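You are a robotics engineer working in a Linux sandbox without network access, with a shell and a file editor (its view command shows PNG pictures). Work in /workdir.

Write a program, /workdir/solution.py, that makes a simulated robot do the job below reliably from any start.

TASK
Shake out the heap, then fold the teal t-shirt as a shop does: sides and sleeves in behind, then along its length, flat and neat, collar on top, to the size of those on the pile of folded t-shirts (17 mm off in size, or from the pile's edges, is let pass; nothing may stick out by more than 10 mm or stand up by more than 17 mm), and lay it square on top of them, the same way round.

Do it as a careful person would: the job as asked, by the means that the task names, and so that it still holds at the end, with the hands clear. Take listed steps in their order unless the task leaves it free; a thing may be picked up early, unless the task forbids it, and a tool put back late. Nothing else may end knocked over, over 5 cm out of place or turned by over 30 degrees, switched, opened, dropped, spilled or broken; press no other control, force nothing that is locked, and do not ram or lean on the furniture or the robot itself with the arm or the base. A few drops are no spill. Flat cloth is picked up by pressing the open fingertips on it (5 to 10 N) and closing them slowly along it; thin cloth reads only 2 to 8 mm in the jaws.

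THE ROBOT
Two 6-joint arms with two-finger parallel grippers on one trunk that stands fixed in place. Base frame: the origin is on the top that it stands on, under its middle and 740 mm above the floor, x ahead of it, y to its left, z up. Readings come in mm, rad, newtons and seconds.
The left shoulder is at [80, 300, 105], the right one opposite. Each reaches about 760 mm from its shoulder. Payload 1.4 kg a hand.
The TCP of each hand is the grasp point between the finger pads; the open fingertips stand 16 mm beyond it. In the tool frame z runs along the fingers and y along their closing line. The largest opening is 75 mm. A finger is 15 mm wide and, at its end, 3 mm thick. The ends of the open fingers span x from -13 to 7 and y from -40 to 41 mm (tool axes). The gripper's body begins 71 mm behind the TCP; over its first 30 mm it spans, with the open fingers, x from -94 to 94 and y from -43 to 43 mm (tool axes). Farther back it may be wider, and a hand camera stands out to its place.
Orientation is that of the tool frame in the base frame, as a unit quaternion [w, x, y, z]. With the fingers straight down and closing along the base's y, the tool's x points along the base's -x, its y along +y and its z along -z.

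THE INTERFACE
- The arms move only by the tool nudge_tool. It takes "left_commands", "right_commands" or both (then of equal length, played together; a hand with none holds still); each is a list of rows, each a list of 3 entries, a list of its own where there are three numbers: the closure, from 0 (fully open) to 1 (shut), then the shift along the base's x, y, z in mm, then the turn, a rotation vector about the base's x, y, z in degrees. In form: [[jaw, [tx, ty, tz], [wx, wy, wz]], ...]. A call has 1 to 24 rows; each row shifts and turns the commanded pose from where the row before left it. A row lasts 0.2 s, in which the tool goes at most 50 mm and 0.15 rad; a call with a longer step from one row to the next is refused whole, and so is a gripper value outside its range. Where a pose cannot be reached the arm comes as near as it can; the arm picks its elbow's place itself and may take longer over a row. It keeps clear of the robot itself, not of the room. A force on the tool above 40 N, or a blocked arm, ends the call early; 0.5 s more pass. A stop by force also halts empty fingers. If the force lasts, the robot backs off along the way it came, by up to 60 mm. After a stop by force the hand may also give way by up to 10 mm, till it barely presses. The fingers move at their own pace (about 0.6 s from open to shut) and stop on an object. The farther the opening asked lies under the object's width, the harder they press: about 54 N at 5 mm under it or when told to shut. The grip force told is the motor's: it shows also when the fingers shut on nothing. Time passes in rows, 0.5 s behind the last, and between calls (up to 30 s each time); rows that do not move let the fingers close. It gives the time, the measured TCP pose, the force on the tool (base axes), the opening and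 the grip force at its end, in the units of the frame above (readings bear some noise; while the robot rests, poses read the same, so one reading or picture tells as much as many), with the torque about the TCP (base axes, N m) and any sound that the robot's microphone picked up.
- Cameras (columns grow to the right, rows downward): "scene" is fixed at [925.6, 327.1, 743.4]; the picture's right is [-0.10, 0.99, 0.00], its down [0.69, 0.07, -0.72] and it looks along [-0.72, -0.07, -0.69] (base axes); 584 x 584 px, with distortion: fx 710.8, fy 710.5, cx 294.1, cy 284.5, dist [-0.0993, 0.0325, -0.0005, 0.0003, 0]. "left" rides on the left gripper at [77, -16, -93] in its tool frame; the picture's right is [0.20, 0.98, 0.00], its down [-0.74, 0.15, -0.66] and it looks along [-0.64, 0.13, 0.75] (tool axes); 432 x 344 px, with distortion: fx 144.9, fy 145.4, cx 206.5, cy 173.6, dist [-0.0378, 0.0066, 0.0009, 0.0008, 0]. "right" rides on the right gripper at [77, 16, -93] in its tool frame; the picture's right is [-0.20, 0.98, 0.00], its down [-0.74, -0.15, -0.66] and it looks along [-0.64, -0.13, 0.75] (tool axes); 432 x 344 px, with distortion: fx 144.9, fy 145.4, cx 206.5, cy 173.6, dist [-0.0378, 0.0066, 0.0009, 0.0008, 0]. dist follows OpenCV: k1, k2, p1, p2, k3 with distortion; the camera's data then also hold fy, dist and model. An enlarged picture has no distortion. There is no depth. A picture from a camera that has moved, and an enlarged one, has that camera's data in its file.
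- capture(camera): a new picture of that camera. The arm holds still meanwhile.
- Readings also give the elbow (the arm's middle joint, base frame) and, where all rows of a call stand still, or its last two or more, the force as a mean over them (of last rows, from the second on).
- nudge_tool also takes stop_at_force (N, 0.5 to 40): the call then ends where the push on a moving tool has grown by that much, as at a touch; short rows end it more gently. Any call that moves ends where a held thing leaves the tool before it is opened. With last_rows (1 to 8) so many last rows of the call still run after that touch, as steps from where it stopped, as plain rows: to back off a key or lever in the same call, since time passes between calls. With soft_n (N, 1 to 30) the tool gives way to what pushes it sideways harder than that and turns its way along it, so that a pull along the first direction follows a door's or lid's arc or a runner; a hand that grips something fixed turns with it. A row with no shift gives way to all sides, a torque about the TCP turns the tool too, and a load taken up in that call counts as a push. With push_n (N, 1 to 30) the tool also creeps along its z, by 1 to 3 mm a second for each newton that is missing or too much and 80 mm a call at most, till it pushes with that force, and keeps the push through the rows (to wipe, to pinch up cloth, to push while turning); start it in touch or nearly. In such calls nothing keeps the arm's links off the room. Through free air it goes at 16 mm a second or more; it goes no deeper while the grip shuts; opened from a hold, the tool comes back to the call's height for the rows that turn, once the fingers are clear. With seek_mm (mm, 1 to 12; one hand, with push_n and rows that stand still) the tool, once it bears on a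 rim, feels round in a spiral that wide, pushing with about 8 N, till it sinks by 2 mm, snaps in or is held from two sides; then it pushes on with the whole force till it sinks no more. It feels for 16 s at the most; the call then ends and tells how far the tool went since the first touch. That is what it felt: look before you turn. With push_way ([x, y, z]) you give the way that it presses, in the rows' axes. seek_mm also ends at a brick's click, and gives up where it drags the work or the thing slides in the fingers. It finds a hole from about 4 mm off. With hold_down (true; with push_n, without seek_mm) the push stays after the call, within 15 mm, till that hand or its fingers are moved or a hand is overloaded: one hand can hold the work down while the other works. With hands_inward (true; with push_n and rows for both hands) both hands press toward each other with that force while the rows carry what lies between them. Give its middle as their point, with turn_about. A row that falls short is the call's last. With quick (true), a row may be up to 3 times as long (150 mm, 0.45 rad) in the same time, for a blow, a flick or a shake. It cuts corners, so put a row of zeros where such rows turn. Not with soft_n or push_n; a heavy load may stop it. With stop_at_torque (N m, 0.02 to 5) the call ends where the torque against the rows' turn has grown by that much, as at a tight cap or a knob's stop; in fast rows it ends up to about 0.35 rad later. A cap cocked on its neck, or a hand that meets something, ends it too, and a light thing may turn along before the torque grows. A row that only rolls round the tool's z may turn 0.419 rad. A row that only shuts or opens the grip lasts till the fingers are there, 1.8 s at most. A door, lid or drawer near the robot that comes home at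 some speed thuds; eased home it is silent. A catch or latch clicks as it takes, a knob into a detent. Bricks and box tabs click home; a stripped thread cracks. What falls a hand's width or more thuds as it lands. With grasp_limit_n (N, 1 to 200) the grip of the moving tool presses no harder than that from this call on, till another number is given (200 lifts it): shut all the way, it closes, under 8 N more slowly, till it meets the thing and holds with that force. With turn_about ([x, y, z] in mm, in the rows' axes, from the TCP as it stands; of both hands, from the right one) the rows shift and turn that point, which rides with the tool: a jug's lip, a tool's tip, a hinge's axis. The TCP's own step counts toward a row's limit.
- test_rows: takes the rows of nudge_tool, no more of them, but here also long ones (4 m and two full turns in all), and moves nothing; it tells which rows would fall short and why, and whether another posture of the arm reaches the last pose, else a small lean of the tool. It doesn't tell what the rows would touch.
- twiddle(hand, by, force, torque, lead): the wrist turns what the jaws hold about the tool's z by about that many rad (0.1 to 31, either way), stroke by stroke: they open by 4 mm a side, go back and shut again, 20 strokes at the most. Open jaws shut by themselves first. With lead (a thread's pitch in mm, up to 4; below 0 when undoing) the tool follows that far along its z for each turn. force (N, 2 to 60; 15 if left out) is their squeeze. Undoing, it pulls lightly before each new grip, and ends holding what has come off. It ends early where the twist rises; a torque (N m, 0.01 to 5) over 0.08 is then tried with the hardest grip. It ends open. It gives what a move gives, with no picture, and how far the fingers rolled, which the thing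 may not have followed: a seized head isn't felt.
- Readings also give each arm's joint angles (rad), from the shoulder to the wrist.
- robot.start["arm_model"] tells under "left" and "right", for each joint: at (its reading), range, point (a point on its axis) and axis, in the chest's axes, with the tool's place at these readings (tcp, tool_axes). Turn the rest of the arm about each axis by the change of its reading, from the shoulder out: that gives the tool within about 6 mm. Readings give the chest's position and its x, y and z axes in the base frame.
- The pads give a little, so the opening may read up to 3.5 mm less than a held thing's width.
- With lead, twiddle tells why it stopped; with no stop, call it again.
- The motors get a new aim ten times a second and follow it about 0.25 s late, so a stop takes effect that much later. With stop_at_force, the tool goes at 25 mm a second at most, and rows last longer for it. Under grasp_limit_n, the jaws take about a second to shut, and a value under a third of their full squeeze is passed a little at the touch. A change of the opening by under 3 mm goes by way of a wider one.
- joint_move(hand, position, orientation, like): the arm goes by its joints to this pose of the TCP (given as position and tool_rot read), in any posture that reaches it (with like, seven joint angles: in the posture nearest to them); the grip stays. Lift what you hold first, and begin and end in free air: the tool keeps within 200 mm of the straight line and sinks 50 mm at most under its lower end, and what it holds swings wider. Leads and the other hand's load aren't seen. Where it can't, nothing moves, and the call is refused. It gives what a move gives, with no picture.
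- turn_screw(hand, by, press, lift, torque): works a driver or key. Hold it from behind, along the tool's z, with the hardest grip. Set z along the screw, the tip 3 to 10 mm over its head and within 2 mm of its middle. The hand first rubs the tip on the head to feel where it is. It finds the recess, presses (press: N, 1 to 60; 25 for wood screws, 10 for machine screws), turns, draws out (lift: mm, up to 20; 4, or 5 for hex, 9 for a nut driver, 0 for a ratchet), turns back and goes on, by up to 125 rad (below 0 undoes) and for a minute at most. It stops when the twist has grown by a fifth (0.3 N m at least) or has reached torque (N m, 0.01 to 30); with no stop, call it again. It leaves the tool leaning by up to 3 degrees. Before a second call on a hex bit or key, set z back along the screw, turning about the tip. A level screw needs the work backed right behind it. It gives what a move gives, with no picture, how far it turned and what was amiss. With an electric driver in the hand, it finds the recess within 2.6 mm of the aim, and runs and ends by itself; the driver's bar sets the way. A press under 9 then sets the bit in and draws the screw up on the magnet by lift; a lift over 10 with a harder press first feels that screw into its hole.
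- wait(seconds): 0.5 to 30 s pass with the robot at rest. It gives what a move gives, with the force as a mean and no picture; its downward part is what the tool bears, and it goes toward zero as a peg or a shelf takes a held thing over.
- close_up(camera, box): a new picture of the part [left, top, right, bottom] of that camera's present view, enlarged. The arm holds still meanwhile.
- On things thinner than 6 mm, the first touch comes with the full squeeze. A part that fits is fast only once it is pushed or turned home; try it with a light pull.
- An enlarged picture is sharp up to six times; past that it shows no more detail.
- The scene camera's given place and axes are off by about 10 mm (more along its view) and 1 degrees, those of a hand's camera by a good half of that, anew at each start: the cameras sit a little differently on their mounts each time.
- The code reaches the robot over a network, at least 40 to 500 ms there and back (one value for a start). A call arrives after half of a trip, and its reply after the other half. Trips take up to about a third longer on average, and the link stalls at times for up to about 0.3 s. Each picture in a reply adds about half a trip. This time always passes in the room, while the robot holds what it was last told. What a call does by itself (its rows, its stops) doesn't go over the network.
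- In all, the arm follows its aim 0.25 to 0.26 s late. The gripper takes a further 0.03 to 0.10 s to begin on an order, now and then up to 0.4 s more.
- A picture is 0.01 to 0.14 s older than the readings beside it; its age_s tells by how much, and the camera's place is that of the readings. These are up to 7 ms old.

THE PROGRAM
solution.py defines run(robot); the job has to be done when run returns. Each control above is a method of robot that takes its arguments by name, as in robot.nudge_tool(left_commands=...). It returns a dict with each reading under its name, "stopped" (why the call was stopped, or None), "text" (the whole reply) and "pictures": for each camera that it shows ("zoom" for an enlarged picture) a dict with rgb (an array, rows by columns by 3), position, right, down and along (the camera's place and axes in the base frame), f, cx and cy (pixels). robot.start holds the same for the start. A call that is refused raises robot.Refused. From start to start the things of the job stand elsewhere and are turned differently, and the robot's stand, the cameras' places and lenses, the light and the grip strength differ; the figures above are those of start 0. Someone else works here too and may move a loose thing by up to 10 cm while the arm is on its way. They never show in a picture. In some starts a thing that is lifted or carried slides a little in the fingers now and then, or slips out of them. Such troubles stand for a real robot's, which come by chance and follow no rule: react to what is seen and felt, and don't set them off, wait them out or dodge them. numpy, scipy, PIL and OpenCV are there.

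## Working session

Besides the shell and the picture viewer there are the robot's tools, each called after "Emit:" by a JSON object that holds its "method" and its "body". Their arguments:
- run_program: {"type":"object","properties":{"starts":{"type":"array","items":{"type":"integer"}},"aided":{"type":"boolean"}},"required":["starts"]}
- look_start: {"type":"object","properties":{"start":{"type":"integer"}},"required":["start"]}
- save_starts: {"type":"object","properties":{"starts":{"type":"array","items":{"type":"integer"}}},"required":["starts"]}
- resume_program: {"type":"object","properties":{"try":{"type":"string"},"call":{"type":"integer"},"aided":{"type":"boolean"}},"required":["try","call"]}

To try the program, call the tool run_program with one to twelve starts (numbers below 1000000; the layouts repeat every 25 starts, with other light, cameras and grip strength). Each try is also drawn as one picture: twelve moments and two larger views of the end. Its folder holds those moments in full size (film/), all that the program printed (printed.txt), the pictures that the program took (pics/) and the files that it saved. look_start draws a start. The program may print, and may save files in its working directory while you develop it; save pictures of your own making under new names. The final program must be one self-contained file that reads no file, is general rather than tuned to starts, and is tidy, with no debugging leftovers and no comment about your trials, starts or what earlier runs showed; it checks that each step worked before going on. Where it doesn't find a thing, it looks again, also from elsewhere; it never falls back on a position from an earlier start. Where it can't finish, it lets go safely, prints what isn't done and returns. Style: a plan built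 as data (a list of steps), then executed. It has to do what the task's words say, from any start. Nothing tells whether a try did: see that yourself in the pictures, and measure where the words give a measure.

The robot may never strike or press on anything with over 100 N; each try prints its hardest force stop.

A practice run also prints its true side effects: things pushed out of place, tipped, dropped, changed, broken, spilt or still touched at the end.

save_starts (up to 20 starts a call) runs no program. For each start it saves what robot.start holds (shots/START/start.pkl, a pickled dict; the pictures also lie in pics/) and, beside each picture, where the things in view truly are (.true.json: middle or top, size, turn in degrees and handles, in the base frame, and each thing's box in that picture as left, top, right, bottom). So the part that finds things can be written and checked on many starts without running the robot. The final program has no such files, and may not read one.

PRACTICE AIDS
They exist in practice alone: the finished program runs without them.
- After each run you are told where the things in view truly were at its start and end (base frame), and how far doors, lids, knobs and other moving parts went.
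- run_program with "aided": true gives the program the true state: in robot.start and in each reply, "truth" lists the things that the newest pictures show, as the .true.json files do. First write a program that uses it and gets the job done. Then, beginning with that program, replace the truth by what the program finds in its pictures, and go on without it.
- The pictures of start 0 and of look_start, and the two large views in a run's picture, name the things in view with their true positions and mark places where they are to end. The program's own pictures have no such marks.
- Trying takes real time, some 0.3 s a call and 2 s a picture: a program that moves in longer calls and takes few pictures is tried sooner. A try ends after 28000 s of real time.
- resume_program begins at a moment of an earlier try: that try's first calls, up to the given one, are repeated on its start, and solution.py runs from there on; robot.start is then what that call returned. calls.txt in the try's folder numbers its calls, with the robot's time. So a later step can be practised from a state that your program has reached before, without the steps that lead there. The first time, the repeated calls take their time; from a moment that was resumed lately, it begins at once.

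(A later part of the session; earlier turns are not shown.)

View /workdir/dev/m1.png

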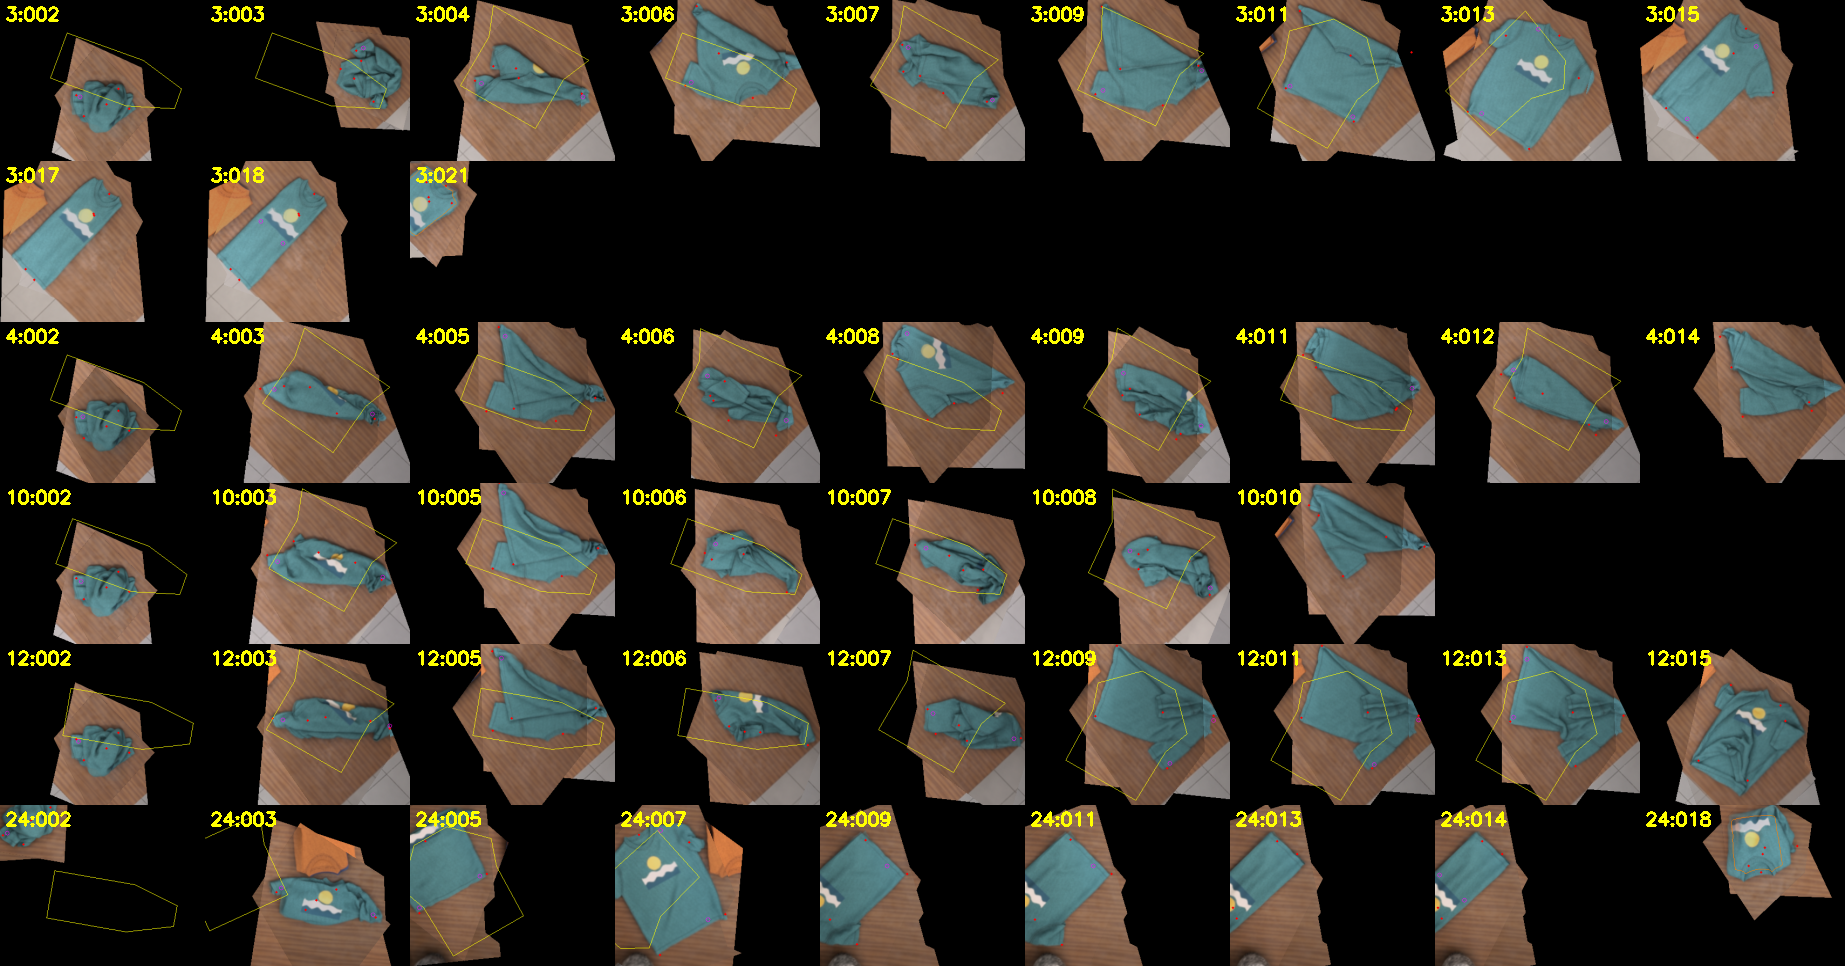

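```bash
cd /workdir/dev; ls; wc -l src/*.py; cat src/g_job.py
```

```text
__pycache__
arm.py
bot2.py
bot3.py
bot4.py
build.py
built.py
exp_final1.py
fitcol.py
geo.py
hooks.py
jerr.py
kin.py
lg.sh
m1.png
m2.png
manh.py
mock.py
mont.py
rect.py
replay.py
see.py
src
src_048
src_050
srect.py
survey_search.py
t1.py
tops.py
two.sh
vw.py
x_aided.py
x_final.py
x_probe.py
x_probe2.py
x_probe3.py
x_var.py
  259 src/a_model.py
  176 src/b_arms.py
  221 src/c_eyes.py
  127 src/d_things.py
   64 src/e_shirt.py
  165 src/f_bench.py
  248 src/g_job.py
   42 src/h_run.py
 1302 total
# ------------------------------------------------------------------ the job

Step = collections.namedtuple('Step', 'name needs act')     # needs() gives what act works on, or None


def distance(first, second):
    return np.linalg.norm(first[:2] - second[:2])


class Job(Bench):
    """The steps by which the shirt gets from the heap onto the pile."""

    def __init__(self, robot):
        super().__init__(robot)
        self.side = 1                   # 1 where the pile lies to the right of the free table, else -1
        self.laid = None                # the frame in which the last step left the cloth, and how many hands held it

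    def survey(self):
        views = self.eyes.calibrate()
        self.top = free_top(self.eyes, views)
        self.pile = self.planner.pile = Pile(self.eyes, views)
        self.side = 1 if self.pile.frame.origin[1] < 0 else -1
        keep('survey', top=self.top, pile=dict(self.pile.__dict__, frame=(self.pile.frame.origin, self.pile.frame.angle)), errors=self.eyes.errors, wood=self.eyes.wood)  #dev
        trace(_time.ctime(), 'pile', _f(self.pile.frame.origin), round(self.pile.frame.angle), round(self.pile.length), round(self.pile.width), self.pile.height)  #dev
        self.find_cloth(Cloth(self.eyes, views, 4).middle)

    def creases(self):
        """For the hand at the collar and the one at the hem, how far the side creases lie from the shirt's axis."""
        return dict(zip(HANDS[::self.side], (self.pile.width / 2 + V['collar'], self.pile.width / 2 + V['hem'])))

    # what the steps need to see

    def face_down(self):
        shirt = flat_shirt(self.cloth)
        return shirt if shirt and self.cloth.print is None else None

    def loose_end(self):
        """The end to hang the cloth from: a pointed one, or one that brings the shirt's front to the top."""
        cloth, shirt = self.cloth, self.face_down()
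        if shirt:
            return cloth.outline[(shirt.local(cloth.outline) @ [-1, self.side]).argmax()]
        if self.laid and self.laid[1] == 1:
            return max(cloth.ends(), key=lambda end: distance(end, self.laid[0].origin))
        if self.laid and cloth.chest:
            return cloth.outline[(cloth.chest.local(cloth.outline) @ [0.3, -self.side]).argmax()]
        return min(cloth.ends(), key=cloth.bluntness)

    def far_corners(self):
        """Two corners to spread the cloth by: its ends, or what hung lowest and the end that is farther from that."""
        cloth = self.cloth
        frame, hands = self.laid or (None, 0)
        if hands == 0 or (hands == 2 and cloth.area < 78000):
            return None
        corners = cloth.ends()
        if hands == 2 and not (cloth.chest and cloth.chest.ahead @ frame.ahead > 0.8):
            ahead, left = frame.local(cloth.outline).T
            lowest = cloth.outline[ahead.argmin()]
            corners = lowest, max(cloth.outline[[left.argmin(), left.argmax()]], key=lambda end: distance(end, lowest))
        corners = self.shared_out(corners)
        face_up = not cloth.chest or level(corners[1] - corners[0]) @ cloth.chest.left > 0
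        return corners if face_up and distance(*corners) > 380 else None

    def hem(self):
        return hem_of(self.cloth) if self.cloth.area > 92000 and not self.face_down() else None

    def along_crease(self, shirt, side):
        """Grips at both ends of the crease on that side of the shirt."""
        (collar_hand, collar), (hem_hand, hem) = self.creases().items()
        spots = shirt.place(np.linspace((0, side * collar), (-450, side * hem), 226))
        footing = self.cloth.footing(spots, shirt.angle)
        if (footing > 12).sum() < 150:
            return None
        return {collar_hand: (level(spots[footing > 5][0], 2), shirt.angle), hem_hand: (level(spots[footing > 12][-1], 2), shirt.angle)}

    def first_crease(self):
        shirt = flat_shirt(self.cloth)
        return self.along_crease(shirt, self.side) if shirt and face_up(self.cloth, shirt) else None

    def folded_side(self, sides):
        """The shirt's frame, if it lies face up with these sides folded in along their creases."""
        collar, hem = self.creases().values()
        edges = np.concatenate([np.linspace((0, side * (collar + 4)), (-450, side * (hem + 4)), 16)[2:13] for side in sides])
        shirt, misfit = self.cloth.fitted(self.laid[0], np.r_[edges, COLLAR_MARKS])
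        trace('  sides?', _f(shirt.origin[:2]), round(shirt.angle), _f(misfit), _f(extent(self.cloth, shirt)), self.cloth.print is not None and _f(shirt.local(self.cloth.print)))  #dev
        neat = np.percentile(np.abs(misfit), 90) < 18 and np.ptp(extent(self.cloth, shirt)) > SHORTEST - 10
        return shirt if neat and face_up(self.cloth, shirt) else None

    def second_crease(self):
        shirt = self.laid and self.folded_side([self.side])
        return shirt and self.along_crease(shirt, -self.side)

    def strip(self):
        return self.laid and self.folded_side([1, -1])

    def on_pile(self):
        """How the folded shirt's edges lie against the pile's, if all of them are near enough."""
        local = self.pile.frame.local(self.cloth.outline)
        beyond = np.array([-local.min(0), local.max(0)]) - [self.pile.length / 2, self.pile.width / 2]
        trace('RESULT back,right,front,left', _f(beyond.ravel()), 'pile', round(self.pile.length), round(self.pile.width), self.pile.height); mark(outline_of(self.pile.mask), (255, 128, 0), True); final_look(self)  #dev
        return beyond if np.abs(beyond).max() < 40 else None

    # the steps

    def string_out(self, end):
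        """Hang the cloth from one end and lay it out in a line: its lowest corner becomes the other end."""
        hand = min(HANDS, key=lambda each: straining(each, end) + 600 * (MIRROR[each] == self.side))
        yaw = bearing(level(end) - BASE[hand])
        point = self.lying_at(self.cloth.hold_near(end, yaw))
        far_hand = other(hand)
        angles = {angle: 0.0 for angle in range(0, 360, 10) if MIRROR[hand] * heading(angle)[1] < -0.3}
        frame = self.place_for(angles, mirrored([(20, 40), (-150, 90), (-450, 90)]),
                               [(hand, 0, 0, FARTHEST), (hand, -430, 0, FARTHEST), (far_hand, -430, 0, 560)])
        above = (level(self.cloth.middle) + frame(-400)) / 2
        reach = level(above - BASE[hand])
        above += reach * (np.clip(np.linalg.norm(reach), 300, 480) / np.linalg.norm(reach) - 1)
        lift, lay = [point + 50 * UP, above + 590 * UP], [frame(-430, 0, 490), frame(-30, 0, 50), frame(0, 0, 15)]
        self.pinch({hand: (point, yaw)}, {hand: lift}, swing=10)
        for way in (lift, lay):
            turn = bearing(way[-1] - BASE[hand]) - bearing(self.arms.tip(hand) - BASE[hand])
            self.carry({hand: way}, step=36, turn=turn)
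        self.arms.release([hand])
        self.find_cloth(frame(-230))
        return frame, 1

    def hang_and_lay(self, grips, span, path, angles, outline, later, shake=False, **manner):
        """Let the cloth hang taut between both hands, and lay it down along a path of (ahead, up) in a frame.

        That frame is chosen among the angles, for the outline and for the points that the hands must reach later."""
        way = 1 if heading(next(iter(angles)))[0] > 0 else -1
        ends = [(hand, ahead, -way * MIRROR[hand] * span / 2, farthest) for hand in HANDS
                for ahead, farthest in ((0, 620), (path[0][0], 670))]
        frame = self.place_for(angles, outline, ends + later)
        lay = np.array([[*frame(ahead, 0, up), 90 + wrap(frame.angle + 90 * way - 90), span] for ahead, up in path])
        first, last = pose_of({hand: grip[0] for hand, grip in grips.items()}), lay[0] + [0, 0, 35, 0, 0]
        lift = [first + [0, 0, 45, 0, 0]]
        for share in (0.15, 0.4, 0.7, 1):
            pose = first + (last - first) * share
            pose[:2] += (self.cloth.middle - (first[:2] + last[:2]) / 2) * 2 * share * (1 - share)
            pose[2] = last[2] * min(1, 0.25 + 1.7 * share)
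            lift.append(pose)
        self.pinch(grips, abreast([*lift, *lay]), **manner)
        self.carry(abreast(lift), step=30)
        glance(self)  #dev
        taut = distance(*(fingertips(hand, self.arms.measured(hand)) for hand in HANDS))
        last[4] = lay[:, 4] = min(span, taut + 14)
        if shake:
            self.shake(last)
        self.carry(abreast(lay), step=24)
        self.arms.release(HANDS)
        self.find_cloth(frame(path[0][0] / 2))
        return frame

    def shake(self, pose):
        still = {hand: self.arms.joints[hand] for hand in HANDS}
        raised = self.planner.route(still, abreast([pose + [0, 0, 70, 0, -10]]), 200)[0][-1]
        self.arms.play([raised, raised, still, still] * 2, quick=True)

    def shared_out(self, corners):
        """Two corners, for the left hand and the right one."""
        def cost(pair):
            crossing = max(0, abs(wrap(bearing(pair[0] - pair[1]) - 90)) - 90)
            return sum(straining(hand, corner, 630) for hand, corner in zip(HANDS, pair)) + 5 * crossing ** 2

        return min(itertools.permutations(corners), key=cost)

    def spread(self, corners):
        """Shake the cloth by two corners and lay it out toward the robot."""
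        yaw = bearing(corners[0] - corners[1])
        points = [self.lying_at(self.cloth.hold_near(corner, yaw)) for corner in corners]
        span = max(distance(*corners) + 10, SLEEVE_SPAN) - sum(map(distance, points, corners))
        lower_corners = [(hand, -290, MIRROR[hand] * 130, FARTHEST) for hand in HANDS]
        frame = self.hang_and_lay({hand: (point, yaw) for hand, point in zip(HANDS, points)}, span,
                                  [(-310, 325), (-35, 45), (0, 10)], dict.fromkeys(range(140, 221, 5), 0.0),
                                  mirrored([(10, span / 2), (-100, 160), (-310, 160)]), lower_corners, shake=True)
        return frame, 2

    def spread_from_hem(self, hem):
        """Hang the shirt from the corners of its hem and lay it out with the collar toward the robot."""
        hem, half = hem
        ahead, inset, yaw, inward = (14, 28, hem.angle, 14) if V['hem_grip'] else (24, 16, hem.angle + 90, 0)
        points = self.shared_out([hem(ahead, side * (half - inset), 2) for side in (1, -1)])
        span, length = 2 * (half - inset - inward) + 8, 425 - ahead
        collar_hand, hem_hand = HANDS[::self.side]
        crease_ends = [(collar_hand, 35 - length, -90 * self.side, FARTHEST), (hem_hand, -5, -90 * self.side, 605)]
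        frame = self.hang_and_lay({hand: (point, yaw) for hand, point in zip(HANDS, points)}, span,
                          [(-length, length + 15), (-35, 45), (0, 10)], dict.fromkeys(range(-30, 31, 3), 0.0),
                          mirrored([(20, 150), (-190, 155), (-290, 190), (-length, 70)]), crease_ends, inward=inward)
        return frame, 0

    def fold_first_side(self, grips):
        """Hang the shirt from the line of one crease and lay it down onto the side that hangs beyond it."""
        side, half = self.side, self.pile.width / 2
        span = distance(grips['left'][0], grips['right'][0]) + 14
        best = bearing([math.copysign(1, self.pile.frame.ahead[0]), side])
        angles = {best + 90 * side + turn: 1.0 * turn ** 2 for turn in range(-30, 31, 3)}
        next_crease = [(hand, 25 - 2 * half, MIRROR[hand] * span / 2, FARTHEST) for hand in HANDS]
        outline = np.array([(25, 205), (-210, 205), (-220, 0), (-280, -110), (-210, -190), (25, -215)]) * [1, side]
        frame = self.hang_and_lay(grips, span, [(-265, 320), (-250, 255), (-35, 45), (0, 8)], angles, outline, next_crease)
        return Frame(frame(25 - half, -side * (span / 2 + 30)), frame.angle - 90 * side), 0

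    def fold_second_side(self, grips):
        """Lift the other crease over the shirt and lay it back, so that the side slides in behind."""
        collar_hand, hem_hand = HANDS[::self.side]
        lift, lay = {}, {}
        for hand, stretch, half in ((collar_hand, 7, self.creases()[collar_hand]), (hem_hand, -7, self.creases()[hem_hand])):
            crease, rise = Frame(*grips[hand]), 2 * half - V['slack']
            lift[hand], lay[hand] = ([crease(stretch, self.side * inward, up) for inward, up in way]
                                     for way in ([(20, 35), (80, 115), (rise, rise)], [(25, 32), (0, 8)]))
        self.pinch(grips, {hand: lift[hand] + lay[hand] for hand in HANDS})
        self.carry(lift, step=20)
        glance(self)  #dev
        self.carry(lay, step=15)
        self.arms.release(HANDS)
        self.find_cloth(self.laid[0](-215), 6)
        return self.laid

    def fold_onto_pile(self, shirt):
        """Lift the strip by its middle, so that it hangs doubled, and lay it on the pile with the collar's half on top."""
        pile = self.find_pile()
        way = 1 if shirt.ahead[0] < 0 else -1
        crease, top = V['crease'] - pile.length, pile.height + 20
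        grips = {hand: (shirt(crease, way * MIRROR[hand] * V['half'], 3), shirt.angle + 90) for hand in HANDS}
        first = pose_of({hand: grips[hand][0] for hand in HANDS}) + [0, 0, 0, 0, 4]
        line = first[3] + wrap(pile.frame.angle - shirt.angle)
        lay = [[*pile.frame(ahead - pile.length / 2, 0, top + up), line, first[4]]
               for ahead, up in ((246, 222), (236, 200), (77, 50), (33, 18))]
        lift = [first + [0, 0, 60, 0, 0], *np.linspace(first + [0, 0, top + 222, 0, 0], lay[0], 3)]
        leans = [0, 25 * way, 40 * way]
        self.pinch(grips, abreast(lift + lay[1:]), [0] * 4 + leans, WIDE_OPEN, 9, 12, 4.5, 60)
        self.carry(abreast(lift[:2]), step=20)
        scene_zoom(self.arms.robot, [shirt(i - 215, j, z) for i in (-150, 150) for j in (-170, 170) for z in (0, 300)])  #dev
        self.carry(abreast(lift[2:]), step=20)
        glance(self)  #dev
        self.carry(abreast(lay[1:]), step=13, leans=leans)
        trace('   ', describe(self.arms.joints)); glance(self)  #dev
        self.arms.release(HANDS, dict.fromkeys(HANDS, -45 * pile.frame.ahead + 8 * UP))
        self.find_cloth(pile.frame.origin, top + 8)

    def recover(self):
        """After a trouble: let go, and look at the shirt anew."""
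        for _ in range(4):
            try:
                self.let_go()
                return self.find_cloth(self.cloth.middle)
            except Trouble as trouble:
                print('still in trouble:', trouble)
                trace('TROUBLE again', trouble)  #dev
        raise Trouble('the hands and the shirt could not be put in order')
```

```bash
cd /workdir/dev; cat src/h_run.py; cat hooks.py; cat x_var.py; cat build.py
```

```text
MOST_STEPS = 30


def carry_out(job, plan):
    """Always take the latest step of the plan that the shirt is ready for; folds only in their order."""
    taken = []
    while len(taken) < MOST_STEPS:
        latest = max(3, taken[-1] + 1 if taken else 0)
        if len(taken) > 2 and len(set(taken[-3:])) == 1 and taken[-1] > 0:
            latest = 0
        index, subject = next((i, subject) for i in range(latest, -1, -1) if (subject := plan[i].needs()) is not None)
        if plan[index].act is None:
            return True
        if out_of_time(taken, index): return False  #dev
        print(plan[index].name)
        trace('OP', plan[index].name, 'min', round((_time.time() - _T0) / 60))  #dev
        taken.append(index)
        try:
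            job.laid = plan[index].act(subject)
        except Trouble as trouble:
            print('trouble:', trouble)
            trace('TROUBLE', trouble); glance(job)  #dev
            job.recover()
    return False


def run(robot):
    job = Job(robot)
    plan = [Step('string the heap out', job.loose_end, job.string_out),
            Step('shake it out by two corners', job.far_corners, job.spread),
            Step('lay it flat from its hem', job.hem, job.spread_from_hem),
            Step('fold the first side in behind', job.first_crease, job.fold_first_side),
            Step('fold the second side in behind', job.second_crease, job.fold_second_side),
            Step('fold it along its length onto the pile', job.strip, job.fold_onto_pile),
            Step('done', job.on_pile, None)]
    try:
        job.survey()
        done = carry_out(job, plan)
    except Trouble as trouble:
        print('giving up:', trouble)
        done = False
    print('The teal shirt lies folded on the pile.' if done else 'Not done: the teal shirt is not neatly folded on the pile.')
import time as _time, pickle as _pickle, os as _os, inspect as _inspect
np.set_printoptions(linewidth=220, suppress=True)
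_T=[_time.time()]; _LOG=[]; _N=[0]
def trace(*a):
    with open('log.txt','a') as f: print(*a,file=f)
def _f(v): return ','.join(str(int(round(x))) for x in v)
def trace_move(arms,rows):
    r=arms.reply; who=[f.function for f in _inspect.stack(0)[3:5]]; now=_time.time()
    extra=[l for l in r['text'].split('\n') if l and not any(l.startswith(x) for x in('left_','right_','time_s','chest','left joints','right joints','hardest','stops so','stopped'))]
    msg=f"  {who[1]}.{who[0]} t={r['time_s']} r{now-_T[0]:.0f}"; _T[0]=now
    for h in rows[0]:
        p=fingertips(h,arms.measured(h)); msg+=f" | {h[0]} {_f(p)} e {_f(p-fingertips(h,rows[-1][h][0]+arms.offset[h]) if np.abs(rows[-1][h][0]+arms.offset[h]-arms.joints[h]).max()>.3 else p-arms.tip(h))} F {_f(r[h+'_force'])} op {r[h+'_opening']}"
    if len(rows[0])==2: msg+=f" gap {gaps(*[chain(h,arms.measured(h))[2] for h in HANDS]).min():.0f}"
    trace(msg,r['stopped'] or '',extra or '')
def describe(Q,hands=HANDS):
    out=[]
    for h in hands:
        R=chain(h,Q[h])[1]; y=ridge_of(R); out.append(f"{h[0]} yaw {y:.0f} tilt {math.degrees(math.atan2(R[:,2]@heading(y),-R[2,2])):.0f} lean {math.degrees(math.asin(R[2,1])):.0f}")
    return out
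def keep(name,**things):
    _N[0]+=1; _pickle.dump(things,open(f'k{_N[0]:03d}_{name}.pkl','wb'))
def truth_of(robot,camera='scene'):
    r=robot.capture(camera=camera); return next((t for t in r.get('truth') or [] if 'teal' in t['name']),None)
def scene_zoom(robot,points):
    import sys; sys.path.insert(0,'/workdir/dev'); from geo import project
    d=_pickle.load(open('/workdir/shots/%d/start.pkl'%int(_os.getcwd().split('start')[-1]),'rb'))['pictures']['scene']; uv=project(d,np.array(points,float)); H,W=d['rgb'].shape[:2]; lo=np.clip(uv.min(0),0,[W-60,H-60]); hi=np.clip(uv.max(0),lo+50,[W,H])
    r=robot.close_up(camera='scene',box=[int(v) for v in(*lo,*hi)]); t=next((t for t in r.get('truth') or [] if 'teal' in t['name']),None)
    if t: trace('    ',str([t['own_corners'],t['neck'],t['corners']]).replace('.0','').replace(' ',''),t['lies_open'],t['top_z'])
def record(bench,views,height):
    c=bench.cloth; t=truth_of(bench.arms.robot,views[0].hand) if AIDED[0] else None
    for v in views: v.__class__=View
    keep('cloth',views=[v.__dict__ for v in views],wood=bench.eyes.wood,height=height,truth=t,outline=c.outline,print=c.print,time=bench.arms.reply['time_s'])
    im=np.zeros(MAP.shape[:2]+(3,),np.float32); n=np.zeros(MAP.shape[:2])
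    for v in views:
        tone,seen=v.from_above(height); w=seen/(np.linalg.norm(MAP-v.position[:2],axis=-1)**2+200**2)**4*1e20; im+=np.exp(tone-bench.eyes.wood[v.hand]+np.log([150,112,86]))*w[...,None]; n+=w
    im=np.clip(im/(n[...,None]+1e-9)-8,0,255).astype(np.uint8); _TOP[:]=[im]
    for p in (t['own_corners']+[t['neck']] if t else []): cv2.circle(im,tuple(to_cells(p).astype(int).tolist()),2,(255,0,0),-1)
    save_top()
    trace(f'SEEN k{_N[0]:03d} area {c.area:.0f} mid {_f(c.middle)} print {None if c.print is None else _f(c.print)}',t and (str([t['own_corners'],t['neck']]).replace('.0','').replace(' ',''),t['lies_open'],t['top_z']) or '')
def save_top(): cv2.imwrite(f'top{_N[0]:03d}.png',np.ascontiguousarray(_TOP[0].transpose(1,0,2)[70:420,170:620,::-1]))
def mark(points,colour=(255,0,255),line=False):
    if not _TOP: return
    P=to_cells(np.array([np.asarray(p)[:2] for p in points])).round().astype(np.int32)
    if line: cv2.polylines(_TOP[0],[P],True,colour,1)
    else:
        for p in P: cv2.circle(_TOP[0],tuple(p.tolist()),4,colour,1)
    save_top()
_TOP=[]; AIDED=[True]
def glance(b):
    r=b.arms.robot.capture(camera='scene'); t=next((t for t in r.get('truth') or [] if 'teal' in t['name']),None)
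    keep('glance',pic=r['pictures']['scene'],tips={h:b.arms.tip(h) for h in HANDS},truth=t)
    if r['pictures']['scene'] is not None: cv2.imwrite(f'gl{_N[0]:03d}.jpg',r['pictures']['scene']['rgb'][...,::-1])
    if t: trace(f'     gl{_N[0]:03d}',str([t['own_corners'],t['neck']]).replace('.0','').replace(' ',''),t['lies_open'],t['top_z'])
    b.glanced=t; b.scene=r['pictures']['scene']
_T0=_time.time(); _START=int(_os.getcwd().split('start')[-1]) if 'start' in _os.getcwd() else 0; V={}; CAP=[45,58]
def out_of_time(taken,index):
    m=(_time.time()-_T0)/60; return m>CAP[1] or (index<3 and m>CAP[0]-8*(2-index)) or (5 in taken and index<3)
def final_look(job):
    scene_zoom(job.arms.robot,[job.pile.frame(i,j,z) for i in(-140,140) for j in(-130,130) for z in(0,90)])
    r=job.arms.robot.capture(camera='scene'); keep('truth',truth=r.get('truth'))
_S=[1,3,4,6,7,8,10,12,17,20,21,24]; _i=_S.index(_START) if _START in _S else _START
V.update(hem_grip=_i%2,collar=(-10,-7)[_i//2%2],hem=(-3,-7,-5)[_i%3],slack=(14,30)[_i//4%2],crease=-6,half=(58,66)[_i//6%2])
_run=run
def run(robot):
    trace('VARIANT',V)
    try: _run(robot)
    except Exception:
        import traceback; trace('CRASH',traceback.format_exc())
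    trace('END min',round((_time.time()-_T0)/60))
# build.py [final] [extra files]: concatenates src/*.py into solution.py
import sys,glob
final='final' in sys.argv; extra=[a for a in sys.argv[1:] if a!='final']
parts=[open(f).read() for f in sorted(glob.glob('/workdir/dev/src/*.py'))]
if final: text='\n\n'.join(''.join(l for l in p.splitlines(True) if not l.rstrip().endswith('#dev')) for p in parts)
else: text='\n\n'.join([parts[0],open('/workdir/dev/hooks.py').read()]+parts[1:]+[open(f).read() for f in extra])
open('/workdir/solution.py','w').write(text); open('/workdir/dev/built.py','w').write(text)
```

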